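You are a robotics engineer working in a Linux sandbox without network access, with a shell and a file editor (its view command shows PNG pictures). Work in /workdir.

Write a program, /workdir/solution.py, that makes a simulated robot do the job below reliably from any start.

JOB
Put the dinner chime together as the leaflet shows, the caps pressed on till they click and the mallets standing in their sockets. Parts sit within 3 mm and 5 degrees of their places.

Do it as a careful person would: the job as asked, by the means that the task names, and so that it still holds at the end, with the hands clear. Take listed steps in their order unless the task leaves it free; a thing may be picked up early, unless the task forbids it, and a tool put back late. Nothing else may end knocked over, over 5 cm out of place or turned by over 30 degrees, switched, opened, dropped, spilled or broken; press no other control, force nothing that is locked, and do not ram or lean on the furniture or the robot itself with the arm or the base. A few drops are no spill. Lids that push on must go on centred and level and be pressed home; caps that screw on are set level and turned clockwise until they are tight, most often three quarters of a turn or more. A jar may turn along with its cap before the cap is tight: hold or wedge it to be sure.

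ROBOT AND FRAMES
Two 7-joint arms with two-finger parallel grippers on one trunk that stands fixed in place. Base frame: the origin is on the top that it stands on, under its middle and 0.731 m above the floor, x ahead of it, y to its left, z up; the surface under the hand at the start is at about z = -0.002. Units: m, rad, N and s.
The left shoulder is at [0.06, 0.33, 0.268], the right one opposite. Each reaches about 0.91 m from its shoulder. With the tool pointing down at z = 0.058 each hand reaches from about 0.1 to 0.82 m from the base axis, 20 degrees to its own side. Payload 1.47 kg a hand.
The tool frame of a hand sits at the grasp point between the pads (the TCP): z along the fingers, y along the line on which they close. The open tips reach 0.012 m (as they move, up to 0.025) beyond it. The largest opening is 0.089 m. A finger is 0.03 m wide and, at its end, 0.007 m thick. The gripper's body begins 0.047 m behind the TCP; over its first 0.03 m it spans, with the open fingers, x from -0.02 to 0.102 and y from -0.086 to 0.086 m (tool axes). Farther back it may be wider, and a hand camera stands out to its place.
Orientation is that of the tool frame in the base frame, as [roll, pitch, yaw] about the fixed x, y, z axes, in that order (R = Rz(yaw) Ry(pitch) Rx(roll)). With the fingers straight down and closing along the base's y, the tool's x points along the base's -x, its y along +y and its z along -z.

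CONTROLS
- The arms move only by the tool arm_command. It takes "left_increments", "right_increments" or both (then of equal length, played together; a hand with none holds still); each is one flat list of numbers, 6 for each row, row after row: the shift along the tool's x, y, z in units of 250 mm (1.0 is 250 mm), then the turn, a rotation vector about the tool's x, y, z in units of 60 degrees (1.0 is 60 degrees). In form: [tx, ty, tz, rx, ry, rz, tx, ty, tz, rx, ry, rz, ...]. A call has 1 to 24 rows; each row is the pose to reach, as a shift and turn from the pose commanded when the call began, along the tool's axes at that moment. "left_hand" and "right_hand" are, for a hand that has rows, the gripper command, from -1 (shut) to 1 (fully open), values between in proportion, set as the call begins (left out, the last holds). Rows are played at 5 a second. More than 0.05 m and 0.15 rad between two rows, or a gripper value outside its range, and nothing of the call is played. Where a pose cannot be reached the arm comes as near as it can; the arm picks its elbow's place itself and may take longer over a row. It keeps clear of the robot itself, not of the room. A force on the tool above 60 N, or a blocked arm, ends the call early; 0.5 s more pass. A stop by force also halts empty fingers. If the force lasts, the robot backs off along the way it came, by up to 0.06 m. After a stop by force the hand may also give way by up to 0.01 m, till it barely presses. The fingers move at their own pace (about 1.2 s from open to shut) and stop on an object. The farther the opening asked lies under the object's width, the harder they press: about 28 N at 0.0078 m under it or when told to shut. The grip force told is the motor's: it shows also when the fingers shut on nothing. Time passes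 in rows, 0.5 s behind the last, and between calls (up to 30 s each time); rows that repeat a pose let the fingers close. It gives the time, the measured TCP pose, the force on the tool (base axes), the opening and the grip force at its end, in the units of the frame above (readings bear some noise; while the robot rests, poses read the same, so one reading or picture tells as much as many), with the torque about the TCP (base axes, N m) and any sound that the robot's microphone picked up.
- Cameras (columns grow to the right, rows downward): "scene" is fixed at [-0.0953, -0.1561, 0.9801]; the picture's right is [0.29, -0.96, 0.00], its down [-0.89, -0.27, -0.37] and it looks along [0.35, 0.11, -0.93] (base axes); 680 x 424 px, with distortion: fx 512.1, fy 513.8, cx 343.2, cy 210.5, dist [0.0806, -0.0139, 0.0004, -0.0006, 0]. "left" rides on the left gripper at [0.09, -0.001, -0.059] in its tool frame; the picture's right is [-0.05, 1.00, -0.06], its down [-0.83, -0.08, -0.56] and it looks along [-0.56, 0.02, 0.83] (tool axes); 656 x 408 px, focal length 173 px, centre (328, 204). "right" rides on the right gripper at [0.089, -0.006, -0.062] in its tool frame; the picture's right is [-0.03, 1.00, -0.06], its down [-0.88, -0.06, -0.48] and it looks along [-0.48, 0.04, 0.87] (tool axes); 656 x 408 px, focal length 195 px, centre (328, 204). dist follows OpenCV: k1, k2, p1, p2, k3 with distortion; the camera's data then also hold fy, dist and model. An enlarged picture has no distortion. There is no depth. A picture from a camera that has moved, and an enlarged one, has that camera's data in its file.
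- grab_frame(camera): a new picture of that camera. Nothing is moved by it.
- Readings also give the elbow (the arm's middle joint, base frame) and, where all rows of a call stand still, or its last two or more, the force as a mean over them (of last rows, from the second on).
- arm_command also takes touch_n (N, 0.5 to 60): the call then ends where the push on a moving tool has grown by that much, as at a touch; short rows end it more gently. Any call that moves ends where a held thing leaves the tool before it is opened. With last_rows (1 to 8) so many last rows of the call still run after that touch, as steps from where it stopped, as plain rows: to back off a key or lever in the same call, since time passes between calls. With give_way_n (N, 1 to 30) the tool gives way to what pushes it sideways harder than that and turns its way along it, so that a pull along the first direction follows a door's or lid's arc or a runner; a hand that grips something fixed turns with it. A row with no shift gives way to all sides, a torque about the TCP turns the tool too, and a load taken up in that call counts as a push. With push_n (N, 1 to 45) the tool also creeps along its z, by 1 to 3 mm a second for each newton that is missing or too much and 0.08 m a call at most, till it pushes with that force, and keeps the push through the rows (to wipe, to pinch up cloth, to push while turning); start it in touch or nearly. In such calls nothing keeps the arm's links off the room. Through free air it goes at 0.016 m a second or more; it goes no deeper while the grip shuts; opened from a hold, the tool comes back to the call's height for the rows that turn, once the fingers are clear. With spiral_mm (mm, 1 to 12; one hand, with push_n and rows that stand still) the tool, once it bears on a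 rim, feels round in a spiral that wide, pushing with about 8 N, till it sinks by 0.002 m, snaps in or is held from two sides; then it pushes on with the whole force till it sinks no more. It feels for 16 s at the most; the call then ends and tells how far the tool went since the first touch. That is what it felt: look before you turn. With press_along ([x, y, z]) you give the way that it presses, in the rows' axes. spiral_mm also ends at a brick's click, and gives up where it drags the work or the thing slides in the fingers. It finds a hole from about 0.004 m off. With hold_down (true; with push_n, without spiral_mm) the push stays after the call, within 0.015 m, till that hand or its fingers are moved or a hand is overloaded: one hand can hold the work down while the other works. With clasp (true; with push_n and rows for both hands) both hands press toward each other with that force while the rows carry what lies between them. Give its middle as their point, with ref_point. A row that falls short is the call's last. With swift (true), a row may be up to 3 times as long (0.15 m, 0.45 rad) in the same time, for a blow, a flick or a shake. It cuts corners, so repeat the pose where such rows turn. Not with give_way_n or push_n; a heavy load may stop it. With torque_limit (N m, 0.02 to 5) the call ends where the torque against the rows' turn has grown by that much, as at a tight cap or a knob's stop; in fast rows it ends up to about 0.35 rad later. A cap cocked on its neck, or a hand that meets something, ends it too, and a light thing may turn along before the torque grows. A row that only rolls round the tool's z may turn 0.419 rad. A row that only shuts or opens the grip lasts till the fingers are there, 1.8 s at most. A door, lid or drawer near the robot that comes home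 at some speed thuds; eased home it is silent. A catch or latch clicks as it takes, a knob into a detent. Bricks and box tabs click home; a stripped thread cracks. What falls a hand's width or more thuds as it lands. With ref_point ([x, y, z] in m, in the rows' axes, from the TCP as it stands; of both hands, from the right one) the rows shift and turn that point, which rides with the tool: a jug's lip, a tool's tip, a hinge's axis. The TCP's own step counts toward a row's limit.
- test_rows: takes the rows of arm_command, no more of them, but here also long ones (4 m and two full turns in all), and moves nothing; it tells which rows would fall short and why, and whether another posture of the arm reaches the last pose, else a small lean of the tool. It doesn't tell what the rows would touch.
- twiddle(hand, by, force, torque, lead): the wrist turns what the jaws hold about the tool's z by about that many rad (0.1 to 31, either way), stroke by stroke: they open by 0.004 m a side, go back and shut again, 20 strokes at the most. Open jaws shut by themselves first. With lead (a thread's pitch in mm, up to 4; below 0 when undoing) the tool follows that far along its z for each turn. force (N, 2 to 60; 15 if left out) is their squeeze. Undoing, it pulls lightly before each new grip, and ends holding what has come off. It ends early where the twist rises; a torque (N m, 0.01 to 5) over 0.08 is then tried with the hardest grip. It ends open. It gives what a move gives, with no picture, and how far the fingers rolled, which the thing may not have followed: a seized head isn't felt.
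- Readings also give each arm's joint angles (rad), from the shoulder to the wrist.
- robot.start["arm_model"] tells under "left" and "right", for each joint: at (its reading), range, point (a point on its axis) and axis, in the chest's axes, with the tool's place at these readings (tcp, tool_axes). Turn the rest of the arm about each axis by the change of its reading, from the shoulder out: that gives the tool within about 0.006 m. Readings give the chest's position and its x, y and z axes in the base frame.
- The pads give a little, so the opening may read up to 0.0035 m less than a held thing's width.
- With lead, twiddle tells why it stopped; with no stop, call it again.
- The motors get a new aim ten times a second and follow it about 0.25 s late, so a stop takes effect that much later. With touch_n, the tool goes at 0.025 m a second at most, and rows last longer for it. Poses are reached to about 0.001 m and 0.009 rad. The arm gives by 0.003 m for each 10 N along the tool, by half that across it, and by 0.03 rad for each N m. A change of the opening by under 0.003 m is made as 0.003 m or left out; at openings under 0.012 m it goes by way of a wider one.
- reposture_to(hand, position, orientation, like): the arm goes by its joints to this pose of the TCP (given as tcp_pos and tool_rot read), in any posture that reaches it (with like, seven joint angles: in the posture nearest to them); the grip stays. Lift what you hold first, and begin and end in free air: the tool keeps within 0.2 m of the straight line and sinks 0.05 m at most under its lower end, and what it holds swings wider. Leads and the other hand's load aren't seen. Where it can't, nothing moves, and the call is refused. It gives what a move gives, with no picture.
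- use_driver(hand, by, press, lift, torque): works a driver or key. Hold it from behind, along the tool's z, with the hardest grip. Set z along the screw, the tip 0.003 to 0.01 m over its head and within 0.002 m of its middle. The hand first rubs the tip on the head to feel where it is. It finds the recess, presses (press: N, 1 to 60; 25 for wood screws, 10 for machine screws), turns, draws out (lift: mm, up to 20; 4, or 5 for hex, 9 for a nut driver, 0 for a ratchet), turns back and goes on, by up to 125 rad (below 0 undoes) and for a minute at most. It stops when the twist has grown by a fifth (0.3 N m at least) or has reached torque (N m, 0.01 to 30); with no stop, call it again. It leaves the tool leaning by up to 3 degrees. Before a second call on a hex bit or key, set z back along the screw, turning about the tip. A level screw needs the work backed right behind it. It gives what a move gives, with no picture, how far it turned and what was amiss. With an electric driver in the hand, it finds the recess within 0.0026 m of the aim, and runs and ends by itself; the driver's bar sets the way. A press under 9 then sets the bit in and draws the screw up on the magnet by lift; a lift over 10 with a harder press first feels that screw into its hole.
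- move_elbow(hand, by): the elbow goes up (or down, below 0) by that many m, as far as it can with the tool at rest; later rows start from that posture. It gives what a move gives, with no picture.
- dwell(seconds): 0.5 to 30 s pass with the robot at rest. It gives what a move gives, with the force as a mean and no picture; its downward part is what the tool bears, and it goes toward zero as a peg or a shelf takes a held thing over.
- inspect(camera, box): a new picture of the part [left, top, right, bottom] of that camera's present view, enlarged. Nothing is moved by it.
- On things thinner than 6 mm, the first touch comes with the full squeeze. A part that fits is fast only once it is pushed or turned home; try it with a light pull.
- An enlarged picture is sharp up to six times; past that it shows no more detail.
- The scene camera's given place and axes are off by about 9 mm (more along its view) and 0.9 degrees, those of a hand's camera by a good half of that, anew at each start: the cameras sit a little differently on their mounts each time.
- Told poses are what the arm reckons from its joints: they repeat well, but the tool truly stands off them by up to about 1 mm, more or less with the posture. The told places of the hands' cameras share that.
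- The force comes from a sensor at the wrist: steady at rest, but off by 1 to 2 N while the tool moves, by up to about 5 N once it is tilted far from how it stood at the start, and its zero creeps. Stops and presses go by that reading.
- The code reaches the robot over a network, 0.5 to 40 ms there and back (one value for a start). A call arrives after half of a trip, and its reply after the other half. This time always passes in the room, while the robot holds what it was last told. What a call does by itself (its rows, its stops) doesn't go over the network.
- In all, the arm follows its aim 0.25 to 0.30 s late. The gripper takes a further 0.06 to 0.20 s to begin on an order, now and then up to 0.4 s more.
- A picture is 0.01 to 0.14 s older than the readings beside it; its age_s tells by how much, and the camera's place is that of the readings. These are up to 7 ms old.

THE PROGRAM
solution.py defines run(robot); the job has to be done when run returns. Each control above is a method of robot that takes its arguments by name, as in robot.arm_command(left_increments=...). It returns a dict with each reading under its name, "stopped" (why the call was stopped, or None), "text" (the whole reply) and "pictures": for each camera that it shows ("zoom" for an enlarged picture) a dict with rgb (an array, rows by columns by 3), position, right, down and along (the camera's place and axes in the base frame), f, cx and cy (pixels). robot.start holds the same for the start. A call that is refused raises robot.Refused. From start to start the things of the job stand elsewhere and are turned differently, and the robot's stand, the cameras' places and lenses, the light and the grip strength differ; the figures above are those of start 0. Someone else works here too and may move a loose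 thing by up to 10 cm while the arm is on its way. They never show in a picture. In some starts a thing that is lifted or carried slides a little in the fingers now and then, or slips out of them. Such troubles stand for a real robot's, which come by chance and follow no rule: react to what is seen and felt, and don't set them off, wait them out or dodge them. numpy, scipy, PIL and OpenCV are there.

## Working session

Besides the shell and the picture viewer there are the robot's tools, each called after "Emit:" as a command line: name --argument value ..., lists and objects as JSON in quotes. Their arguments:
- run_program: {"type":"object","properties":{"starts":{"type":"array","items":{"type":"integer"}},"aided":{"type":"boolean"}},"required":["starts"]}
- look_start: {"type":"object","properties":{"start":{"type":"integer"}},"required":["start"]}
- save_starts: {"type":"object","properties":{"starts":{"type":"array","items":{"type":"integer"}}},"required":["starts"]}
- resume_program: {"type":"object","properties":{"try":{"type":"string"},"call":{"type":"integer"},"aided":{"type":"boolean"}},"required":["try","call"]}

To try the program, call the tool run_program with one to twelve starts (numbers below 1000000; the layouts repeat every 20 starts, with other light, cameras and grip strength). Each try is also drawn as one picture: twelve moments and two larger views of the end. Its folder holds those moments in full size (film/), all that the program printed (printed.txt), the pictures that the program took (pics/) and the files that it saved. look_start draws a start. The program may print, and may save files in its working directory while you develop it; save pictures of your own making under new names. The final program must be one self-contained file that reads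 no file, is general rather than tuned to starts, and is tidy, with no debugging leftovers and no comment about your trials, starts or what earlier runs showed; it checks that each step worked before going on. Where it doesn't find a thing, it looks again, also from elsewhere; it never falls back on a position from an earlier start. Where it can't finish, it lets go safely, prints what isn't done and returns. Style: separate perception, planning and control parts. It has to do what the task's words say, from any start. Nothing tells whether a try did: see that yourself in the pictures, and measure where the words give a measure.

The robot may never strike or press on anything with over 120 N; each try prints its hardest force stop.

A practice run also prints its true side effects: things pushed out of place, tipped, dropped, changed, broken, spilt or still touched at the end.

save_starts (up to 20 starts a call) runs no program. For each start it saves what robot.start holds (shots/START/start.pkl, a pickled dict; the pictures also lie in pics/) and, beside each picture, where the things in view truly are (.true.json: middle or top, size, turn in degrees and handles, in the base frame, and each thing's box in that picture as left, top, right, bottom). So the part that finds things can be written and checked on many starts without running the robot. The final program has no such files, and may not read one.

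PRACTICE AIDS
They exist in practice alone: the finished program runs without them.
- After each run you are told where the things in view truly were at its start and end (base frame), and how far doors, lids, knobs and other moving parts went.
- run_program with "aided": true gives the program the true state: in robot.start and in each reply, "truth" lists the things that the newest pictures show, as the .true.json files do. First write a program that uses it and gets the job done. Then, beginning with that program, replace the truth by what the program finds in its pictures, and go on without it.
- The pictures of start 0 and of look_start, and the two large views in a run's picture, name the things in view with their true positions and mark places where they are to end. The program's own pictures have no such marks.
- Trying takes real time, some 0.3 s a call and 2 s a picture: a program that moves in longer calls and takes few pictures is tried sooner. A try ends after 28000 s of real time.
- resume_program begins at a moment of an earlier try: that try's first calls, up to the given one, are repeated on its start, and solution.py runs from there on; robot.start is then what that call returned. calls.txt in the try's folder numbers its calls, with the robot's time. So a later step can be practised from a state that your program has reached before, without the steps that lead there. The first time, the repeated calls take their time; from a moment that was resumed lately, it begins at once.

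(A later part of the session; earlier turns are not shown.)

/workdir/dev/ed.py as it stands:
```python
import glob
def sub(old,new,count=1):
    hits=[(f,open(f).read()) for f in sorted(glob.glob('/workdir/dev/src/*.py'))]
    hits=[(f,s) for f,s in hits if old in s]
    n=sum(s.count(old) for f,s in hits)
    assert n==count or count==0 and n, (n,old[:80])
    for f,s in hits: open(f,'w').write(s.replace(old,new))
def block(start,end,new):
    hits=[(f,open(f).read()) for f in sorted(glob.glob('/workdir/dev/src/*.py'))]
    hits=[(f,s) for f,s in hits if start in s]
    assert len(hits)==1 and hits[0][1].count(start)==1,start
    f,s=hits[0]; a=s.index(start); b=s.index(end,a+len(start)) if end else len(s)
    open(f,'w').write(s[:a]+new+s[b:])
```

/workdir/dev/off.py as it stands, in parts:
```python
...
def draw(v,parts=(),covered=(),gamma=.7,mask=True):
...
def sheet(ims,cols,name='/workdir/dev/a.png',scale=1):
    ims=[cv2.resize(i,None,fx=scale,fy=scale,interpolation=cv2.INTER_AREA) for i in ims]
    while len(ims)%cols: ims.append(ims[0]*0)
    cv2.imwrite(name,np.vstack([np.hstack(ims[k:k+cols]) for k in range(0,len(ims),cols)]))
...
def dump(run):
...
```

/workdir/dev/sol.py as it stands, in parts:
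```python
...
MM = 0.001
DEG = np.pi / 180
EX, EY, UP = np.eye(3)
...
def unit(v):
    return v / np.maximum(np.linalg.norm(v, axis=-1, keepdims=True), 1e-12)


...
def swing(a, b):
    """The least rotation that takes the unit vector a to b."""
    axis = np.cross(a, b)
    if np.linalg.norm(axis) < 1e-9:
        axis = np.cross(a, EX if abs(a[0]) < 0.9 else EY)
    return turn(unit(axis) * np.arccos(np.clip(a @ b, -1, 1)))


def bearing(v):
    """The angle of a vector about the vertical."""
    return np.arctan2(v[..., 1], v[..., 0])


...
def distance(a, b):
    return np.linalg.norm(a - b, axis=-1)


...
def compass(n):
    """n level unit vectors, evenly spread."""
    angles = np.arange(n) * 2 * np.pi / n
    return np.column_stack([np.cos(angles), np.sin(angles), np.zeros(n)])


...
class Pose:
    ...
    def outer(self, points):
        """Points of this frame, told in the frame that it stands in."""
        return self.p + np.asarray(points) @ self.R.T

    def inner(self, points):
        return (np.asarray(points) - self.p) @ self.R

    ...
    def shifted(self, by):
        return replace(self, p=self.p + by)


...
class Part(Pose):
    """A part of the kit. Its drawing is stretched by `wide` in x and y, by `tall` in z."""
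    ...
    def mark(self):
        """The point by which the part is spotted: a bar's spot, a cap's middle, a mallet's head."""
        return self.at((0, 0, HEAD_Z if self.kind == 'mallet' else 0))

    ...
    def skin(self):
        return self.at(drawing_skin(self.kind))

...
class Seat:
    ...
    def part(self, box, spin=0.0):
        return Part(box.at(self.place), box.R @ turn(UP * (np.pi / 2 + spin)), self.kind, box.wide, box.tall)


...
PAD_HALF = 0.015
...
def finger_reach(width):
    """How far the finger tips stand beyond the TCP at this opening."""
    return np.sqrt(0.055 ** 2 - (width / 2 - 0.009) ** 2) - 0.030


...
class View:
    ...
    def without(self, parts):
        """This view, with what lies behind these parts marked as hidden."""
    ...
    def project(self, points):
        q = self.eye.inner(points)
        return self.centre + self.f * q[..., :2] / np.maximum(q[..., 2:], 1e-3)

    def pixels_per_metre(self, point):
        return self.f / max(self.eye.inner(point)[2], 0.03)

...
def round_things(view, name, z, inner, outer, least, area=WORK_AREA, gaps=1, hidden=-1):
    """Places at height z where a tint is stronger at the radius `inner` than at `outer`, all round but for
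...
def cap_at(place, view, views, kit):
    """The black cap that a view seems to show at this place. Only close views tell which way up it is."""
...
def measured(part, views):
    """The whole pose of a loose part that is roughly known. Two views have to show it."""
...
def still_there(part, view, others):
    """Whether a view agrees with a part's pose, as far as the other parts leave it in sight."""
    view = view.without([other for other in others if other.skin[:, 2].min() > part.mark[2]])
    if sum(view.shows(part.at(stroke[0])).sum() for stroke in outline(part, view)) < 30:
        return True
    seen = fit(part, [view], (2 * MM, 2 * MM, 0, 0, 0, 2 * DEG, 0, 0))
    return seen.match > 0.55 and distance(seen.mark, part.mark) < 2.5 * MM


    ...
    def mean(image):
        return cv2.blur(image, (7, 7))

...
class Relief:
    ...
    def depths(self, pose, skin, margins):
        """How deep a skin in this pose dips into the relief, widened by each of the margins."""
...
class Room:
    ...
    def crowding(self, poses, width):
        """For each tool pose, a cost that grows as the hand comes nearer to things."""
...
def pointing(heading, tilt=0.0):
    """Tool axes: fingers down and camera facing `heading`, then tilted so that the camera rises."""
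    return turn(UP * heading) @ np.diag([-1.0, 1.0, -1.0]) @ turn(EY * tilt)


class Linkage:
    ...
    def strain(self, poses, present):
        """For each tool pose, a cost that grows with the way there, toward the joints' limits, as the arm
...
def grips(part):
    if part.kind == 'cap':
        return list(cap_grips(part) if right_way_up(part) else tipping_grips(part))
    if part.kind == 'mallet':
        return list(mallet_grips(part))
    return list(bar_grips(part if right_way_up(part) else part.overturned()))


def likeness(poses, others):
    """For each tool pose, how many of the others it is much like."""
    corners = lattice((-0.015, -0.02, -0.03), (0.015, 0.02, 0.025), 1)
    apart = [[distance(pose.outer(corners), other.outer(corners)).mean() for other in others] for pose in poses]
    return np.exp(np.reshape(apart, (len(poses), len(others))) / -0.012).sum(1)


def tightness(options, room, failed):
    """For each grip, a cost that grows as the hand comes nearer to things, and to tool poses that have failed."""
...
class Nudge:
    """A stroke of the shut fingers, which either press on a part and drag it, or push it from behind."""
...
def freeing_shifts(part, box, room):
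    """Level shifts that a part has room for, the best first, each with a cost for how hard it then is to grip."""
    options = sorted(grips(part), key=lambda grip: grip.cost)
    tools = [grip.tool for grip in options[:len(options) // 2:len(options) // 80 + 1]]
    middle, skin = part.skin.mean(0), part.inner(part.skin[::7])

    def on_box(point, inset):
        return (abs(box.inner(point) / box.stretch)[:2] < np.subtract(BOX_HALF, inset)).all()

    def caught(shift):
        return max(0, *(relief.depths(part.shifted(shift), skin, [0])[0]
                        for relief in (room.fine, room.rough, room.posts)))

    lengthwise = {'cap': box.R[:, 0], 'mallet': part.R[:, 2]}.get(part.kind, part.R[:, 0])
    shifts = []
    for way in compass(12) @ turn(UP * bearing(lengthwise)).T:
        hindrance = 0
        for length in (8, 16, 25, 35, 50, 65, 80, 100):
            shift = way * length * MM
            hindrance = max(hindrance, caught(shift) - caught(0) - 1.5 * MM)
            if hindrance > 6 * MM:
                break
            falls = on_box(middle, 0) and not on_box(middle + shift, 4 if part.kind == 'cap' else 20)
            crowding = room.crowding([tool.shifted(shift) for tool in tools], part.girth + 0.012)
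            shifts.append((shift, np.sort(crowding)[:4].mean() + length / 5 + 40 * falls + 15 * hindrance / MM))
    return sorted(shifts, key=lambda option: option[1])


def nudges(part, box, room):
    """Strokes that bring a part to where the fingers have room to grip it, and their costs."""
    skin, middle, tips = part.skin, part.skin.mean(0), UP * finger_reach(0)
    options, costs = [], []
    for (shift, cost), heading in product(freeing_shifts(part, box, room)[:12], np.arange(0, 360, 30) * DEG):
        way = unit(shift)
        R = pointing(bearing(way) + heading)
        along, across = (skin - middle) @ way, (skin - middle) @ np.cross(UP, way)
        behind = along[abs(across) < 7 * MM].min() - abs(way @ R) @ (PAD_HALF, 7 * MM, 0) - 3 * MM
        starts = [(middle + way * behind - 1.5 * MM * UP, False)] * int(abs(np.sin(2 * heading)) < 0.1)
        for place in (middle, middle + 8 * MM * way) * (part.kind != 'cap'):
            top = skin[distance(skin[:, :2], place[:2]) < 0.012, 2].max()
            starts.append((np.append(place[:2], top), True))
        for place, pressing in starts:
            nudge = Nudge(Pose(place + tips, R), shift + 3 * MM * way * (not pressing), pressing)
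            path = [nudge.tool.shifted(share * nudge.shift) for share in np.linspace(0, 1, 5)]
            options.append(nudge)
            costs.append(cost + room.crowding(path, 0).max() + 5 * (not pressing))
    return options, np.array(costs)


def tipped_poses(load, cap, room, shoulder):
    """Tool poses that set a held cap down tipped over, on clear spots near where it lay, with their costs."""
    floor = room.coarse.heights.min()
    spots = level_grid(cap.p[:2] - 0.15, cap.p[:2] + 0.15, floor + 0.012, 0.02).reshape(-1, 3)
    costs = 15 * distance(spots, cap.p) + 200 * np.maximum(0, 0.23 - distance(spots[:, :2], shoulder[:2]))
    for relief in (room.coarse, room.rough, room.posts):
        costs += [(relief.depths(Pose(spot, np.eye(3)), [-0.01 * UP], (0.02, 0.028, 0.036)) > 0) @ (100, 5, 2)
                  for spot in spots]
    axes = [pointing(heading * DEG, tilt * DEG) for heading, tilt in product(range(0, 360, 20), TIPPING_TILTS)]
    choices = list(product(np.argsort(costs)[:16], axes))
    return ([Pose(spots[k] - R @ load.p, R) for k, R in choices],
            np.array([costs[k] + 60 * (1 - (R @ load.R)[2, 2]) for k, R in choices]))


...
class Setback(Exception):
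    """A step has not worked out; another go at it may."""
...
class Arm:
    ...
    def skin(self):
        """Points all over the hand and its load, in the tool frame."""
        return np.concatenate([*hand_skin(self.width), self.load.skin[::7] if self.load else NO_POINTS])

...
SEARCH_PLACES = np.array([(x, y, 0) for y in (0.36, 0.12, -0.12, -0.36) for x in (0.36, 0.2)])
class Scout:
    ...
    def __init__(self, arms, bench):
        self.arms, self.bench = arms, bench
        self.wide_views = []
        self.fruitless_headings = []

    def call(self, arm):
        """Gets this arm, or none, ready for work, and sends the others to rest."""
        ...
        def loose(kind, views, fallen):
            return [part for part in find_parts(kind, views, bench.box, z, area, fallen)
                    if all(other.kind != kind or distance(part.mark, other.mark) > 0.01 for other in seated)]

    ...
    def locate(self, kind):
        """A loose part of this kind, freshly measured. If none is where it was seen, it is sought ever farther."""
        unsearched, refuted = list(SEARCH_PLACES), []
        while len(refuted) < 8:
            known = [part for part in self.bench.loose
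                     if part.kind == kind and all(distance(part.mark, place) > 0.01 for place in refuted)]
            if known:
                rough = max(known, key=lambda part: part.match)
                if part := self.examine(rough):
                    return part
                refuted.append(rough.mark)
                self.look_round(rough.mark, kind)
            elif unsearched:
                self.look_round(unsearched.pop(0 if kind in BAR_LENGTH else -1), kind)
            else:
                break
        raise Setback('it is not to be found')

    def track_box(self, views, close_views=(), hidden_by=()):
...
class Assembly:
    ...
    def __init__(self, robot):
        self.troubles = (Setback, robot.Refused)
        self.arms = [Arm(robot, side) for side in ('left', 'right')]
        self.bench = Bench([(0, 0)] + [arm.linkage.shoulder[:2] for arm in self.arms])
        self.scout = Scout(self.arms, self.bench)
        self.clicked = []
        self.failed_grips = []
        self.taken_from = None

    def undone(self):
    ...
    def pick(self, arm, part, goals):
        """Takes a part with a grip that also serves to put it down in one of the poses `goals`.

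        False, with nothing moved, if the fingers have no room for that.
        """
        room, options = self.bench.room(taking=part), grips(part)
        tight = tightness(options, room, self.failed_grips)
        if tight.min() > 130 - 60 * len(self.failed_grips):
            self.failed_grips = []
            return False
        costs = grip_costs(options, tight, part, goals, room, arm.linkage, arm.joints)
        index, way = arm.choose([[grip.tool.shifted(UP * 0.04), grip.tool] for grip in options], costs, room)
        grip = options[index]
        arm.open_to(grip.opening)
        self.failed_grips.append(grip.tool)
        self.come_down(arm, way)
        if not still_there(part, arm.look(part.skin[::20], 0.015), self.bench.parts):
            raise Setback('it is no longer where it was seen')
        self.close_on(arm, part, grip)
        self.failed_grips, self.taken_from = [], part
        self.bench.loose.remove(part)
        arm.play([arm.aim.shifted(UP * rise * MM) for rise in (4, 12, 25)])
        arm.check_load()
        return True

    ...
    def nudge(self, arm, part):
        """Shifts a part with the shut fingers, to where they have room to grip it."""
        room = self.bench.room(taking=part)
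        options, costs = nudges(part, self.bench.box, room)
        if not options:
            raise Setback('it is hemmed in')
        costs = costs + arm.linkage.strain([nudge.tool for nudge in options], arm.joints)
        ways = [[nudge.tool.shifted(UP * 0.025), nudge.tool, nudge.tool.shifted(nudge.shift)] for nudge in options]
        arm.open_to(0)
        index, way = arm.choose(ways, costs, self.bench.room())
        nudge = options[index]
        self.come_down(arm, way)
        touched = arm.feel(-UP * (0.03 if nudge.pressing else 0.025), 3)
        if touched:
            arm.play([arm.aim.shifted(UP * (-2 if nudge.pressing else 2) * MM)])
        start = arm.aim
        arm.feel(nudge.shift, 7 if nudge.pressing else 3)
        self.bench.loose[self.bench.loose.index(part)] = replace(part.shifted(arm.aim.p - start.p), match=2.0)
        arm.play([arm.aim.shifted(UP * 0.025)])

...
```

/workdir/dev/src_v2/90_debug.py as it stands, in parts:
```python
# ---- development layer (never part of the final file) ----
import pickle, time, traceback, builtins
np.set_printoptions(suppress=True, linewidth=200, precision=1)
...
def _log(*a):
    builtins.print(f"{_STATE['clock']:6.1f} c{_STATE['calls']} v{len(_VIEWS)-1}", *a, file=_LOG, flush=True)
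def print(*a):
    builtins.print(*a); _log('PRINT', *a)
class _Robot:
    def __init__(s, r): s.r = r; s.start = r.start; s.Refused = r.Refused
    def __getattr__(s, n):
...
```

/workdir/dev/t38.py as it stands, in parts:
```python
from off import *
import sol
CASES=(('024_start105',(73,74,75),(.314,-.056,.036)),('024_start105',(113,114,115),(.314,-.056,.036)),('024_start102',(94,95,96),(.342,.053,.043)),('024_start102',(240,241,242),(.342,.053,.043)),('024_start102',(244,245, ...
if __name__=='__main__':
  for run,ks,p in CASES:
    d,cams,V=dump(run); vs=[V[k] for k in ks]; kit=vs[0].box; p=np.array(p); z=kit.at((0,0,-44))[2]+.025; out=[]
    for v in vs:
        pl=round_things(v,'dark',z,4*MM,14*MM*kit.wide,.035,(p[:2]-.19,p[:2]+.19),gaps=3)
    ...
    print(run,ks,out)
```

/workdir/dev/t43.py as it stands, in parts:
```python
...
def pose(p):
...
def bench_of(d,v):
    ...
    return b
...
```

View /workdir/dev/a.png

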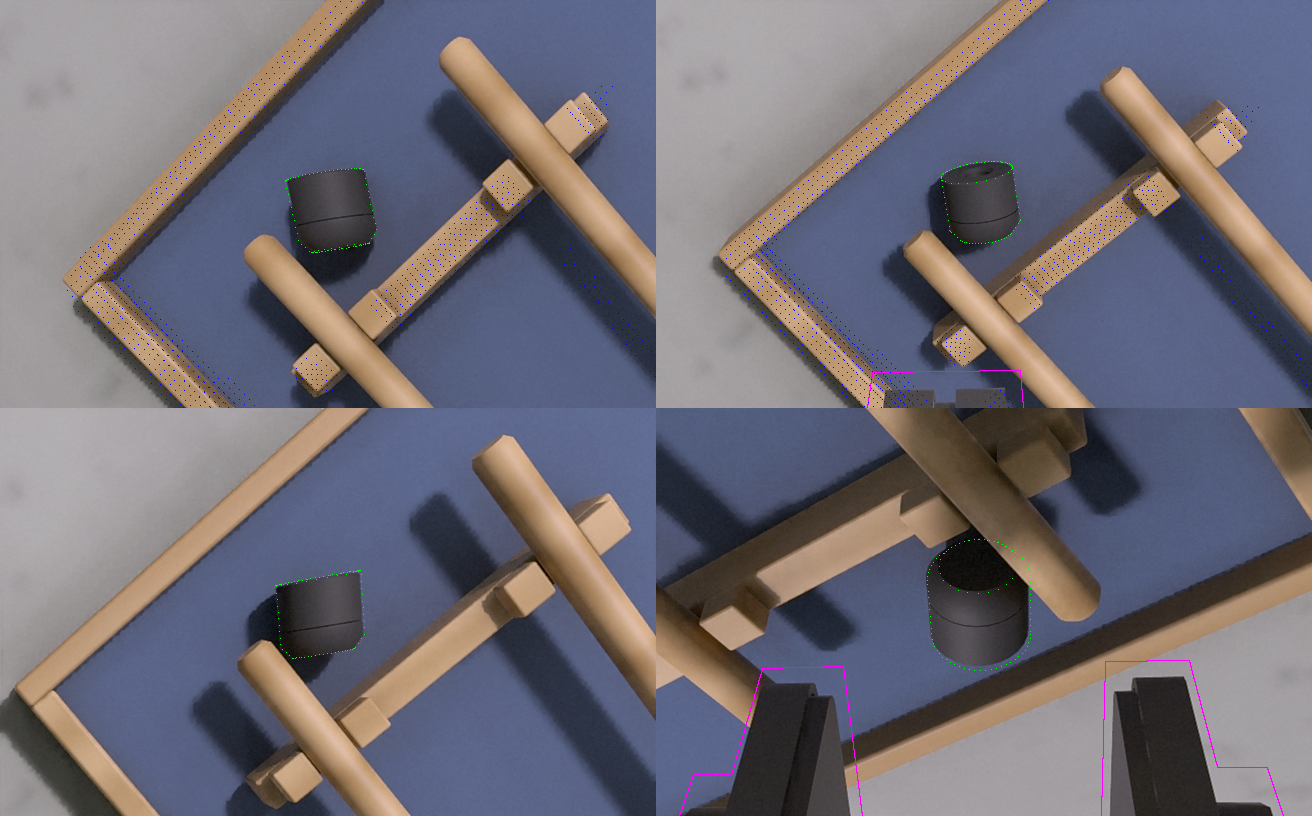

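```bash
cd /workdir/dev && cat > e37.py <<'E'
from ed import *
sub('''    options = sorted(grips(part), key=lambda grip: grip.cost)
    tools = [grip.tool for grip in options[:len(options) // 2:len(options) // 80 + 1]]
''','''    options = sorted((grip for grip in grips(part) if grip.opening > part.girth + 0.011), key=lambda grip: grip.cost)
    options = options[::len(options) // 90 + 1]
''')
sub('''            crowding = room.crowding([tool.shifted(shift) for tool in tools], part.girth + 0.012)
            shifts.append((shift, np.sort(crowding)[:4].mean() + length / 5 + 40 * falls + 15 * hindrance / MM))
''','''            costs = room.crowding([grip.tool.shifted(shift) for grip in options], part.girth + 0.012)
            costs += [grip.cost for grip in options]
            shifts.append((shift, np.sort(costs)[:3].mean() + length / 5 + 40 * falls + 15 * hindrance / MM))
''')
block('''        starts = [(middle + way * behind''','''        for place, pressing in starts''','''        starts = [(middle + way * behind + rise * MM * UP, False) for rise in (-1.5, 2.5)[:1 + (part.kind == 'cap')]]
        starts *= int(abs(np.sin(2 * heading)) < 0.1)
        for offset in np.outer((0, 1, -1), R[:, 0]) if part.kind == 'cap' else (0, way):
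            place = middle + 8 * MM * offset
            top = skin[distance(skin[:, :2], place[:2]) < 0.012, 2].max()
            starts.append((np.append(place[:2], top), True))
''')
sub("costs.append(cost + room.crowding(path, 0).max() + 5 * (not pressing))","costs.append(cost + room.crowding(path, 0).max() + 5 * (pressing == (part.kind == 'cap')))")
E
python e37.py; cat > t45.py <<'E'
from t43 import *
rng=np.random.default_rng(1)
def trial(b,c):
    b.loose.append(c); room=b.room(c); t=time.time()
    o=grips(c); ti=tightness(o,room,[]); s=f'{c.p*1000} tight{ti.min():.0f}'
    if ti.min()>70:
        n,co=nudges(c,b.box,room)
        if n: k=co.argmin(); s+=f' nudge{co[k]:.0f} press{n[k].pressing} {n[k].shift*1000} {pose(n[k].tool)} {time.time()-t:.1f}s'
        print(s)
    b.loose.pop(); return ti.min()
for run,k,mid,half in (('024_start105',113,None,.1),('024_start104',119,(.33,-.25),.12)):
    d,cams,V=dump(run); v=V[k]; b=bench_of(d,v); b.loose=[p for p in b.loose if p.kind!='cap']
    room=b.room(); res=[]
    if mid is None: trial(b,Part(np.array((.314,-.056,.036)),swing(UP,b.box.R[:,0]),'cap',b.box.wide,b.box.tall))
    while len(res)<40:
        p=np.r_[(b.box.p[:2] if mid is None else mid)+rng.uniform(-half,half,2),b.box.p[2]+.008 if mid is None else .0135]
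        a=rng.uniform(0,6.28); c=Part(p,swing(UP,np.array([np.cos(a),np.sin(a),0])),'cap',b.box.wide,b.box.tall)
        if room.fine.depths(c,c.inner(c.skin),[0])[0]>.001: continue
        if mid is None and (abs(b.box.inner(p))[:2]>(.118,.085)).any(): continue
        res.append(trial(b,c))
    print(np.sort(res))
E
python t45.py
```

```text
[314. -56.  36.] tight113 nudge43 pressFalse [-11.   -0.4   0. ] [339.3 -54.5  62.8] h-178 tilt0 1.2s
[ 323.3 -101.7   36.4] tight95 nudge121 pressTrue [50.   1.9  0. ] [ 323.5 -102.1   68. ] h2 tilt0 1.2s
[ 0.   0.   0.   0.   0.   0.   0.   0.   0.   0.   0.   0.   0.   0.   0.   0.   0.   0.   1.   1.   1.   1.6  2.   2.   2.   3.5  4.   4.9  5.   5.   5.   5.   5.   6.  11.4 13.1 14.5 16.8 35.6
 94.8]
[ 369.1 -354.8   13.5] tight126 nudge182 pressTrue [-15.    5.7   0. ] [ 368.3 -346.9   45.1] h-81 tilt0 0.9s
[ 400.2 -364.9   13.5] tight126 nudge229 pressFalse [-67.1 -10.9   0. ] [ 424.8 -360.9   36.3] h-171 tilt0 2.4s
[ 378.1 -356.2   13.5] tight194 nudge271 pressTrue [-23.4   8.9   0. ] [ 380.5 -348.5   45.1] h-111 tilt0 0.6s
[  0.    0.    0.    0.    0.    0.    0.    0.    0.    0.    0.    0.    0.    0.    0.    0.    0.    0.    0.    0.5   1.    1.    1.    1.6   2.    2.    3.    5.    6.    6.    6.    6.2  13.
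  14.   16.4  22.   62.  126.  126.4 194. ]
```

```bash
cd /workdir/dev && cat > e38.py <<'E'
from ed import *
sub('''    view = view.without([other for other in others if other.skin[:, 2].min() > part.mark[2]])
''','''    view = view.without([other for other in others if other.skin[:, 2].mean() > part.skin[:, 2].mean()])
''')
sub('''        self.troubles = (Setback, robot.Refused)
''','''        self.troubles = (Setback, robot.Refused, ValueError, cv2.error)
''')
sub('''        self.failed_grips = []
        self.taken_from = None
''','''        self.tried, self.misses = [], 0
        self.taken_from = None
''')
sub('''        tight = tightness(options, room, self.failed_grips)
        if tight.min() > 130 - 60 * len(self.failed_grips):
            self.failed_grips = []
            return False
''','''        tight = tightness(options, room, self.tried)
        if tight.min() > 130 - 60 * self.misses:
            self.misses = 0
            return False
''')
sub('''        self.failed_grips.append(grip.tool)
''','''        self.tried, self.misses = self.tried + [grip.tool], self.misses + 1
''')
sub("self.failed_grips, self.taken_from = [], part","self.tried, self.misses, self.taken_from = [], 0, part")
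sub('''        costs = costs + arm.linkage.strain([nudge.tool for nudge in options], arm.joints)
''','''        poses = [nudge.tool for nudge in options]
        costs = costs + arm.linkage.strain(poses, arm.joints) + 20 * likeness(poses, self.tried)
''')
sub('''        nudge = options[index]
''','''        nudge = options[index]
        self.tried.append(nudge.tool)
''')
sub('''        unsearched, refuted = list(SEARCH_PLACES), []
''','''        unsearched, refuted = list(SEARCH_PLACES + 0.03 * compass(5)[2 * self.searches % 5] * (self.searches > 0)), []
''')
sub('''        raise Setback('it is not to be found')
''','''        self.searches += 1
        raise Setback('it is not to be found')
''')
sub('''        self.fruitless_headings = []
''','''        self.fruitless_headings = []
        self.searches = 0
''')
sub('''    builtins.print(*a); _log('PRINT', *a)
''','''    builtins.print(*a); _log('PRINT', *a)
    if isinstance(sys.exc_info()[1], (ValueError, cv2.error)): _log('PRINT', traceback.format_exc())
''')
sub("import pickle, time,","import sys, pickle, time,")
E
python e38.py; python resume.py 024_start105 422
```

```text
298263 ['the blue bar', 'the cap of the green bar', 'the cap of the red bar', 'the cap of the yellow bar', 'the green bar', 'the red bar', 'the yellow bar']
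```

Emit:
resume_program --try "024_start105" --call 422 --aided true

```text
start 105: the program ran to its end; ended at 1095 s after 265 calls; force stops 0; side effects: none; picture: runs/026_start105/film.png
truly, at the start (base frame, m): chime box middle [0.263, -0.069, 0.021], turned -88.0 degrees; red spot tone bar middle [0.285, 0.221, 0.006], turned 103.0 degrees; yellow spot tone bar middle [0.313, 0.169, 0.006], turned 103.0 degrees; green spot tone bar middle [0.295, 0.311, 0.006], turned 102.0 degrees; blue spot tone bar middle [0.276, 0.263, 0.006], turned 104.0 degrees; chime mallet middle [0.316, -0.285, 0.008], turned -86.0 degrees; chime mallet middle [0.319, -0.335, 0.008], turned -86.0 degrees; bar cap middle [0.243, -0.259, 0.003], turned -179.0 degrees; bar cap middle [0.185, -0.248, -0.003], turned 123.0 degrees; bar cap middle [0.335, -0.246, 0.003], turned -122.0 degrees; bar cap middle [0.373, -0.245, 0.003], turned -107.0 degrees; leaflet middle [0.54, -0.002, 0.107], turned -86.0 degrees; mallet tray middle [0.322, -0.285, 0.0], turned -86.0 degrees; yellow t-shirt middle [0.464, -0.491, 0.023], its own corners (two of the hem, then the upper outer ends) [[0.454, -0.418, -0.005], [0.466, -0.485, -0.005], [0.375, -0.543, -0.005], [0.531, -0.436, -0.005]], the middle of its top edge [0.447, -0.571, -0.001], 20% lying open; clothes basket middle [0.455, -0.489, 0.028], turned -176.0 degrees; bar tray middle [0.297, 0.24, -0.004], turned -77.0 degrees
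truly, at the end (base frame, m): chime box middle [0.263, -0.069, 0.021], turned -88.0 degrees; red spot tone bar middle [0.26, 0.013, 0.038], turned 93.0 degrees; yellow spot tone bar middle [0.262, -0.034, 0.038], turned 92.0 degrees; green spot tone bar middle [0.264, -0.082, 0.038], turned 92.0 degrees; blue spot tone bar middle [0.266, -0.129, 0.038], turned 92.0 degrees; chime mallet middle [0.249, -0.16, 0.074], turned -176.0 degrees; chime mallet middle [0.323, -0.159, 0.074], turned -155.0 degrees; bar cap middle [0.304, -0.032, 0.05], turned -137.0 degrees; bar cap middle [0.299, -0.127, 0.05], turned 171.0 degrees; bar cap middle [0.307, 0.015, 0.05], turned -98.0 degrees; bar cap middle [0.301, -0.08, 0.05], turned -66.0 degrees; yellow t-shirt middle [0.464, -0.491, 0.023], its own corners (two of the hem, then the upper outer ends) [[0.454, -0.418, -0.005], [0.466, -0.485, -0.005], [0.375, -0.543, -0.005], [0.531, -0.436, -0.005]], the middle of its top edge [0.447, -0.571, -0.001], 20% lying open; mallet tray middle [0.322, -0.284, 0.0], turned -86.0 degrees; clothes basket middle [0.455, -0.489, 0.028], turned -176.0 degrees; bar tray middle [0.297, 0.24, -0.004], turned -77.0 degrees; leaflet middle [0.466, 0.822, 0.361], turned -86.0 degrees
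While fitting the cap of the blue bar: the fingers did not get round it.
While fitting the first mallet: it is no longer where it was seen.
The chime is put together.
clock 1095 calls 687 views 64 cpu 54
```

```bash
cd /workdir/dev && grep -v 'held\|track\|force\|sits' ../runs/026_start105/log.txt | sed 's/ q\[.*//' | grep -v 'choose.*tilt14' | cut -c1-150 | head -70
```

```text
 657.0 c439 v2  choose right cost5.8 rank0 [ 209.3 -261.5  246.8] h-160 tilt-20 roll0 top308
 666.6 c446 v5 ROUND [ 200. -360.    0.] []
 666.6 c447 v5  choose right cost3.6 rank0 [ 278.9 -414.7  247.3] h-80 tilt0 roll0 top247
 682.2 c454 v8 ROUND [ 360. -360.    0.] []
 696.5 c462 v11 ROUND [ 200. -120.    0.] ['cap m0.88 at[314.3 -54.9  34.9] err[ 0.3  1.1 -1.1] tilt96.6/90']
 709.6 c469 v14 examine cap m0.81 at[314.6 -55.2  34.4] err[ 0.6  0.8 -1.6] tilt88.2/90
 709.6 c469 v14  tight 113.0
 709.6 c470 v14  choose right cost115.2 rank0 [315.7 -46.3  53.4] h-97 tilt0 roll0 top142
 720.1 c473 v14   feel False of-25.6 z93.2 w28.1 F[-0.9 -0.1 -0.1]
 720.1 c474 v15  hover True cap m0.58 at[314.6 -55.8  36.5] err[0.6 0.2 0.5] tilt89.5/90
 722.4 c475 v15   feel True of-40.0 z80.8 w28.1 F[-1.  -0.2  0.7]
 723.6 c476 v15 PRINT While fitting the cap of the blue bar: the fingers did not get round it.
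 730.2 c483 v18 examine cap m0.92 at[314.4 -55.1  35.5] err[ 0.4  0.9 -0.5] tilt92.4/90
 730.2 c483 v18  tight 113.2
 730.2 c483 v18  picked False
 735.2 c485 v18  choose right cost63.1 rank0 [387.3 -52.8  67.3] h2 tilt0 roll0 top141
 742.9 c488 v18   feel False of-26.7 z92.3 w0.0 F[-0.9 -0.1 -0.3]
 746.5 c489 v18   feel True of-30.0 z66.9 w0.0 F[-1.2  0.   0.2]
 755.7 c492 v18   feel False of0.0 z64.6 w0.0 F[-1.1 -0.1  0. ]
 756.9 c493 v18 NUDGED
 765.6 c501 v21 examine None
 775.3 c508 v24 ROUND [379.3 -52.6  35.5] ['cap m0.79 at[351.    1.1  -7.6] err[ 44.  -13.9 -57.6] tilt93.3/0']
 794.8 c518 v27 examine None
 803.1 c525 v30 ROUND [351.    1.1  -7.6] ['cap m0.95 at[328.7 -55.   35.7] err[ 0.7  1.  -0.3] tilt88.8/89', 'cap m0.77 at[ 499.1 -129.7   56.5] err[
 826.2 c536 v33 examine cap m0.97 at[328.9 -55.7  34.8] err[ 0.9  0.3 -1.2] tilt89.7/89
 826.2 c536 v33  tight 83.0
 826.2 c537 v33  choose right cost109.4 rank0 [329.5 -48.7  60.5] h85 tilt47 roll0 top143
 843.4 c542 v33   feel False of-18.5 z101.0 w20.8 F[-1.7 -0.1 -0.1]
 843.4 c543 v34  hover True cap m0.88 at[329.  -55.5  34.8] err[ 1.   0.5 -1.2] tilt89.7/89
 849.1 c545 v34   feel False of-40.0 z60.4 w20.8 F[-1.1  0.  -0.2]
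 852.2 c547 v34  picked True
 852.2 c548 v34  choose right cost16.3 rank0 [381.9  91.2  21.1] h-100 tilt-8 roll0 top106
 864.9 c551 v34   feel False of-59.9 z46.0 w13.2 F[-1.2 -0.4 -0.1]
 868.9 c552 v34   feel True of-40.0 z18.5 w13.2 F[-1.4 -0.4  0.5]
 871.5 c554 v34 SET DOWN
 888.7 c565 v37 examine cap m1.00 at[380.3  81.7  -3.6] err[ 0.3 -0.3 -0.6] tilt0.0/0
 888.7 c565 v37  tight 0.0
 888.7 c566 v37  choose left cost7.0 rank0 [380.3  81.7  17.8] h90 tilt0 roll0 top119
 899.1 c569 v37   feel False of-61.2 z57.9 w29.6 F[-0.7  0.2 -0.5]
 899.1 c570 v38  hover True cap m0.96 at[380.3  82.5  -3.6] err[ 0.3  0.5 -0.6] tilt0.0/0
 904.7 c572 v38   feel False of-40.0 z17.9 w29.6 F[-0.2  0.2 -0.2]
 907.7 c574 v38  picked True
 907.7 c575 v38  choose left cost3.4 rank0 [ 299.2 -127.9  101. ] h52 tilt-0 roll-0 top96
 915.1 c580 v40   feel True of-17.8 z71.7 w14.4 F[-0.4  0.1  0.4]
 918.0 c582 v40 SEATED the cap of the blue bar
 926.1 c586 v40  choose right cost0.9 rank0 [ 299.5 -127.2   82.5] h-15 tilt0 roll0 top308
 937.0 c592 v41   feel True of-20.0 z81.8 w0.0 F[-0.9 -0.6  0.7]
 947.2 c601 v41   reply None {'heard': 'snap'}
 956.8 c611 v44  choose right cost2.6 rank0 [ 356.1 -354.7  133.9] h-20 tilt0 roll0 top209
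 963.9 c617 v47 examine mallet m0.93 at[ 244.5 -289.2    7.9] err[-0.2  0.4 -0.3] tilt90.1/90 tall0.893/0.894
 963.9 c617 v47  tight 0.0
 963.9 c618 v47  choose right cost18.1 rank0 [ 330.6 -283.7   27.2] h4 tilt40 roll-0 top134
 985.0 c623 v47   feel False of-52.0 z67.2 w18.8 F[-1.1 -0.8  0. ]
 985.0 c624 v48  hover False mallet m0.69 at[ 247.3 -288.4    7.9] err[ 2.6  1.4 -0.3] tilt90.1/90 tall0.893/0.894
 985.0 c624 v48 PRINT While fitting the first mallet: it is no longer where it was seen.
 985.0 c625 v48  choose right cost6.2 rank0 [ 257.2 -274.4  133.3] h180 tilt0 roll0 top133
 997.3 c632 v51 examine mallet m0.91 at[ 248.8 -338.4    8.2] err[1.1 1.3 0.2] tilt90.0/90 tall0.893/0.894
 997.3 c632 v51  tight 8.0
 997.3 c633 v51  choose right cost34.0 rank0 [ 331.5 -325.1   29.8] h179 tilt-26 roll20 top133
1006.2 c636 v51   feel False of-49.4 z69.1 w14.9 F[-1.1 -0.4  0.1]
1006.2 c637 v52  hover True mallet m0.89 at[ 248.1 -338.4    8.2] err[0.4 1.2 0.2] tilt90.0/90 tall0.893/0.894
1011.9 c639 v52   feel False of-40.0 z29.8 w14.9 F[-1.1 -0.3  0.2]
1015.0 c641 v52  picked True
1015.0 c642 v52  choose right cost6.3 rank0 [297.9 -76.1 119. ] h106 tilt62 roll-0 top137
1027.7 c648 v54   feel True of-44.5 z87.9 w7.2 F[-1.4  0.2  0.2]
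1031.0 c650 v54 SEATED the first mallet
1031.0 c651 v54  choose right cost5.7 rank0 [ 253.3 -224.7  133.3] h180 tilt0 roll0 top191
1041.2 c658 v57 examine mallet m0.90 at[ 244.9 -288.4    7.9] err[ 0.2  1.2 -0.1] tilt90.0/90 tall0.893/0.894
1041.2 c658 v57  tight 0.0
1041.2 c659 v57  choose right cost20.5 rank0 [ 326.4 -283.1   27.8] h-176 tilt-28 roll0 top133
```

```bash
cd /workdir/dev && cat > e39.py <<'E'
from ed import *
sub("distance(seen.mark, part.mark) < 2.5 * MM","distance(seen.mark, part.mark) < 3.5 * MM")
block('''def nudges(part, box, room):''','''def tipped_poses''','''def nudges(part, box, room):
    """Strokes that bring a part to where the fingers have room to grip it, and their costs.

    A cap is rather pushed, as it may roll out from under the fingers; the other parts are rather dragged.
    """
    skin, middle, tips, rolls = part.skin, part.skin.mean(0), UP * finger_reach(0), part.kind == 'cap'
    options, costs = [], []
    for (shift, cost), heading in product(freeing_shifts(part, box, room)[:12], np.arange(0, 360, 30) * DEG):
        way = unit(shift)
        R = pointing(bearing(way) + heading)
        along, across = (skin - middle) @ way, (skin - middle) @ np.cross(UP, way)
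        behind = along[abs(across) < 7 * MM].min() - abs(way @ R) @ (PAD_HALF, 7 * MM, 0) - 3 * MM
        starts = [(middle + way * behind + rise * MM * UP, False) for rise in (-1.5, 2.5)[:1 + rolls]
                  if abs(np.sin(2 * heading)) < 0.1]
        for offset in (0, R[:, 0], -R[:, 0]) if rolls else (0, way):
            place = middle + 8 * MM * offset
            top = skin[distance(skin[:, :2], place[:2]) < 0.012, 2].max()
            starts.append((np.append(place[:2], top), True))
        for place, pressing in starts:
            nudge = Nudge(Pose(place + tips, R), shift + 3 * MM * way * (not pressing), pressing)
            path = [nudge.tool.shifted(share * nudge.shift) for share in np.linspace(0, 1, 5)]
            second_best = pressing * distance(shift, 0) / MM if rolls else 5 * (not pressing)
            options.append(nudge)
            costs.append(cost + room.crowding(path, 0).max() + second_best)
    return options, np.array(costs)


''')
E
python e39.py; python resume.py 024_start102 520
```

```text
257243 ['the blue bar', 'the cap of the red bar', 'the cap of the yellow bar', 'the green bar', 'the red bar', 'the yellow bar']
```

Emit:
resume_program --try "024_start102" --call 520 --aided true

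```text
start 102: the program ran to its end; ended at 1288 s after 266 calls; force stops 0; side effects: none; picture: runs/027_start102/film.png
truly, at the start (base frame, m): chime box middle [0.338, 0.044, 0.026], turned -84.0 degrees; red spot tone bar middle [0.304, 0.413, 0.009], turned -80.0 degrees; yellow spot tone bar middle [0.338, 0.351, 0.009], turned 90.0 degrees; green spot tone bar middle [0.322, 0.304, 0.009], turned -88.0 degrees; blue spot tone bar middle [0.324, 0.256, 0.009], turned 99.0 degrees; chime mallet middle [0.352, -0.219, 0.011], turned -81.0 degrees; chime mallet middle [0.359, -0.27, 0.011], turned -81.0 degrees; bar cap middle [0.198, -0.088, 0.0], turned -15.0 degrees; bar cap middle [0.314, -0.169, 0.006], turned 74.0 degrees; bar cap middle [0.329, -0.106, 0.0], turned 61.0 degrees; bar cap middle [0.429, -0.166, 0.006], turned 14.0 degrees; mallet tray middle [0.358, -0.219, 0.002], turned -81.0 degrees; leaflet middle [0.557, 0.107, 0.117], turned -88.0 degrees; bar tray middle [0.321, 0.329, -0.001], turned -88.0 degrees; yellow t-shirt middle [0.486, -0.445, 0.026], its own corners (two of the hem, then the upper outer ends) [[0.479, -0.37, -0.003], [0.489, -0.438, -0.003], [0.395, -0.495, -0.003], [0.557, -0.39, -0.003]], the middle of its top edge [0.468, -0.525, 0.001], 20% lying open; clothes basket middle [0.477, -0.443, 0.029], turned -178.0 degrees
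truly, at the end (base frame, m): chime box middle [0.338, 0.044, 0.026], turned -84.0 degrees; red spot tone bar middle [0.329, 0.128, 0.045], turned -83.0 degrees; yellow spot tone bar middle [0.335, 0.079, 0.045], turned 96.0 degrees; green spot tone bar middle [0.34, 0.03, 0.045], turned -84.0 degrees; blue spot tone bar middle [0.346, -0.019, 0.045], turned 96.0 degrees; chime mallet middle [0.352, -0.219, 0.011], turned -81.0 degrees; chime mallet middle [0.359, -0.27, 0.011], turned -81.0 degrees; bar cap middle [0.378, 0.084, 0.058], turned -111.0 degrees; bar cap middle [0.379, 0.035, 0.058], turned -58.0 degrees; bar cap middle [0.378, 0.133, 0.058], turned 68.0 degrees; bar cap middle [0.397, 0.061, 0.044], turned -18.0 degrees; bar tray middle [0.321, 0.329, -0.001], turned -88.0 degrees; yellow t-shirt middle [0.486, -0.445, 0.026], its own corners (two of the hem, then the upper outer ends) [[0.479, -0.37, -0.003], [0.489, -0.438, -0.003], [0.395, -0.495, -0.003], [0.557, -0.39, -0.003]], the middle of its top edge [0.468, -0.525, 0.001], 20% lying open; clothes basket middle [0.477, -0.443, 0.029], turned -178.0 degrees; mallet tray middle [0.358, -0.219, 0.002], turned -81.0 degrees; leaflet middle [0.566, 0.108, 0.117], turned -89.0 degrees
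While fitting the cap of the green bar: the fingers did not get round it.
While fitting the cap of the blue bar: it is not to be found.
While fitting the cap of the blue bar: the left arm finds no pose in reach.
While fitting the cap of the blue bar: the left arm finds no pose in reach.
While fitting the cap of the blue bar: the left arm finds no pose in reach.
While fitting the cap of the blue bar: the left arm finds no pose in reach.
While fitting the cap of the blue bar: the left arm finds no pose in reach.
While fitting the cap of the blue bar: the left arm finds no pose in reach.
While fitting the cap of the blue bar: the left arm finds no pose in reach.
While fitting the cap of the blue bar: the left arm finds no pose in reach.
Stopping: fitting the cap of the blue bar has failed 8 times.
Not done: the cap of the blue bar is not in its place; the first mallet is not in its place; the second mallet is not in its place.
clock 1288 calls 786 views 78 cpu 93
```

```bash
cd /workdir/dev && cat > lg.sh <<'E'
#!/bin/sh
# lg.sh RUN [from] [n]
grep -v 'held\|track\|force\|sits\|feel False\|short:' /workdir/runs/$1/log.txt | sed 's/ q\[.*//; s/  */ /g; s/ tall[^ ]*//g; s/PRINT While//' | grep -v 'choose.*tilt14\|picked True' | awk -v a=${2:-0} '{c=substr($2,2)+0; if (c>=a) {$1=""; print}}' | cut -c1-${4:-140} | head -${3:-50}
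E
chmod +x lg.sh; ./lg.sh 027_start102 0 80 | grep -v 'choose.*cost.\.. '
```

```text
 c543 v5 ROUND [ 200. -360. 0.] []
 c550 v8 ROUND [ 360. -360. 0.] []
 c558 v11 ROUND [ 200. -120. 0.] ['cap m0.75 at[340.6 55.3 43.9] err[-1.4 2.3 0.9] tilt96.8/89']
 c567 v14 examine cap m0.83 at[342.1 54.4 41.7] err[ 0.1 1.4 -1.3] tilt88.2/89
 c567 v14 tight 112.0
 c568 v14 choose left cost116.0 rank0 [344.6 42.6 62.3] h102 tilt-8 roll0 top162
 c572 v15 hover True cap m0.35 at[341.8 55.6 44.7] err[-0.2 2.6 1.7] tilt88.8/89
 c573 v15 feel True of-40.0 z75.8 w28.4 F[0. 0.1 0.4]
 c574 v15 fitting the cap of the green bar: the fingers did not get round it.
 c581 v18 examine cap m0.89 at[342.2 54.1 42.1] err[ 0.2 1.1 -0.9] tilt89.8/89
 c581 v18 tight 112.8
 c581 v18 picked False
 c583 v18 choose left cost84.5 rank0 [285.4 48.4 68.8] h6 tilt0 roll0 top160
 c589 v18 feel True of0.0 z69.2 w0.0 F[-0.2 -0.1 -0.3]
 c590 v18 NUDGED
 c597 v21 examine cap m0.87 at[281.4 50. 43.4] err[0.4 0. 0.4] tilt85.7/89
 c597 v21 tight 11.5
 c598 v21 choose left cost33.1 rank0 [282. 41.6 68.3] h-86 tilt47 roll0 top160
 c604 v22 hover True cap m0.73 at[281.5 50.2 43.4] err[0.5 0.2 0.4] tilt85.7/89
 c609 v22 choose left cost11.6 rank0 [199.4 10. 25.3] h40 tilt-8 roll0 top95
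 c614 v22 feel True of-40.0 z24.3 w14.0 F[-0.2 -0.3 -0.2]
 c616 v22 SET DOWN
 c623 v25 examine cap m0.99 at[207.2 16.6 -0.1] err[ 0.2 0.6 -0.1] tilt0.1/0
 c623 v25 tight 0.0
 c628 v26 hover True cap m0.97 at[207.6 16.6 -0.1] err[ 0.6 0.6 -0.1] tilt0.1/0
 c638 v28 feel True of-18.6 z80.6 w14.8 F[-0.3 0. 0.5]
 c640 v28 SEATED the cap of the green bar
 c649 v29 feel True of-20.0 z91.7 w0.0 F[-0.2 0.8 0.3]
 c657 v29 reply None {'heard': 'snap'}
 c667 v32 ROUND [ 200. -360. 0.] []
 c674 v35 ROUND [ 360. -360. 0.] []
 c682 v38 ROUND [ 200. -120. 0.] []
 c689 v41 ROUND [ 360. -120. 0.] []
 c698 v44 ROUND [200. 120. 0.] []
 c705 v47 ROUND [360. 120. 0.] ['cap m0.82 at[396.9 61.2 44.5] err[-0.1 0.2 0.5] tilt71.9/120']
 c712 v50 examine None
 c719 v53 ROUND [396.9 61.2 44.5] ['cap m0.79 at[397.1 60.9 45.5] err[ 0.1 -0.1 1.5] tilt92.9/120']
 c726 v56 ROUND [200. 360. 0.] ['cap m0.79 at[397.1 60.9 45.5] err[ 0.1 -0.1 1.5] tilt92.9/120']
 c735 v59 ROUND [360. 360. 0.] ['cap m0.79 at[397.1 60.9 45.5] err[ 0.1 -0.1 1.5] tilt92.9/120']
 c735 v59 fitting the cap of the blue bar: it is not to be found.
 c743 v62 examine None
 c750 v65 ROUND [397.1 60.9 45.5] ['cap m0.81 at[421.5 110.1 10. ] err[ 24.5 49.1 -34. ] tilt89.1/120', 'cap m0.79 at[397. 61.9 42.4] err[ 0
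 c758 v68 examine None
 c766 v71 ROUND [421.5 110.1 10. ] ['cap m0.81 at[510.4 182.5 48.8] err[132.4 49.5 -9.2] tilt60.9/0', 'cap m0.78 at[421.9 119.7 -4.3] err[ 4
 c774 v74 examine None
 c782 v77 ROUND [510.4 182.5 48.8] ['cap m0.81 at[648.7 79.2 31.5] err[251.7 18.2 -12.5] tilt90.3/120', 'cap m0.79 at[397.2 60.3 43.8] err[ 
 c782 v77 fitting the cap of the blue bar: the left arm finds no pose in reach.
 c785 v77 UNWOUND left
 c786 v77 fitting the cap of the blue bar: the left arm finds no pose in reach.
 c786 v77 fitting the cap of the blue bar: the left arm finds no pose in reach.
 c786 v77 fitting the cap of the blue bar: the left arm finds no pose in reach.
 c786 v77 fitting the cap of the blue bar: the left arm finds no pose in reach.
 c786 v77 fitting the cap of the blue bar: the left arm finds no pose in reach.
 c786 v77 fitting the cap of the blue bar: the left arm finds no pose in reach.
 c786 v77 fitting the cap of the blue bar: the left arm finds no pose in reach.
 c786 v77 PRINT Stopping: fitting the cap of the blue bar has failed 8 times.
 c786 v77 PRINT Not done: the cap of the blue bar is not in its place; the first mallet is not in its place; the second mallet is not in its
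 c786 v77 PRINT clock 1288 calls 786 views 78 cpu 93
```

```bash
cd /workdir/dev && cat > t46.py <<'E'
from t43 import *
d,cams,V=dump('027_start102'); ims=[]
p=np.array([.397,.061,.044])
for ks in ((48,49,50),(60,61,62)):
    vs=[V[k] for k in ks]; kit=vs[0].box; seated=[s.part(kit) for s in vs[0].filled]; ws=[v.without(seated) for v in vs]
    best=None
    for el in (-60,-30,0,30):
        for w in compass(12):
            c=measured(Part(p,swing(UP,w*np.cos(el*DEG)+UP*np.sin(el*DEG)),'cap',kit.wide,kit.tall),ws)
            if not best or c.match>best.match: best=c
    print(best.match,best.p*1000,best.R[:,2])
    for v in ws:
        pl=round_things(v,'dark',p[2],4*MM,14*MM*kit.wide,.035,(p[:2]-.04,p[:2]+.04),3,.1); print([(q*1000,(c:=cap_at(q,v,ws,kit)) and round(c.match,2)) for q in pl])
        u=v.project(p); s=v.pixels_per_metre(p)*0.035
        M=np.array([[200/s,0,200-u[0]*200/s],[0,200/s,200-u[1]*200/s]])
        ims.append(cv2.warpAffine(draw(v,[best]),M,(400,400),flags=cv2.INTER_CUBIC))
sheet(ims,3)
E
python t46.py
```

```text
0.9512195121951219 [396.9  61.7  43.8] [-0.3  0.8 -0.5]
[(array([394.5,  61. ,  44. ]), 0.52), (array([417. ,  27.3,  44. ]), None), (array([362. ,  57.3,  44. ]), None)]
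[(array([397. ,  59.8,  44. ]), 0.62), (array([419.5,  87.3,  44. ]), None), (array([364.5,  58.5,  44. ]), None), (array([403.2,  21. ,  44. ]), None), (array([378.2,  67.3,  44. ]), None)]
[(array([397. ,  62.3,  44. ]), 0.52), (array([435.7,  36. ,  44. ]), None), (array([430.7,  93.5,  44. ]), None), (array([413.2,  37.3,  44. ]), None)]
0.9376447876447876 [397.   61.9  43.7] [-0.3  0.9 -0.4]
[(array([405.7,  21. ,  44. ]), None), (array([395.7,  61. ,  44. ]), 0.54), (array([368.2,  64.8,  44. ]), None), (array([384.5,  67.3,  44. ]), None), (array([415.7,  37.3,  44. ]), None), (array([407.,  71.,  44.]), 0.62), (array([415.7, 101. ,  44. ]), None), (array([425.7,  97.3,  44. ]), None)]
[(array([398.2,  62.3,  44. ]), 0.56), (array([403.2,  21. ,  44. ]), None), (array([427. ,  92.3,  44. ]), 0.59), (array([367. ,  64.8,  44. ]), None), (array([375.7,  66. ,  44. ]), None), (array([429.5,  39.8,  44. ]), None), (array([414.5,  31. ,  44. ]), None)]
[(array([414.5,  36. ,  44. ]), None), (array([397. ,  62.3,  44. ]), 0.55), (array([425.7,  97.3,  44. ]), None), (array([409.5,  21. ,  44. ]), None)]
```

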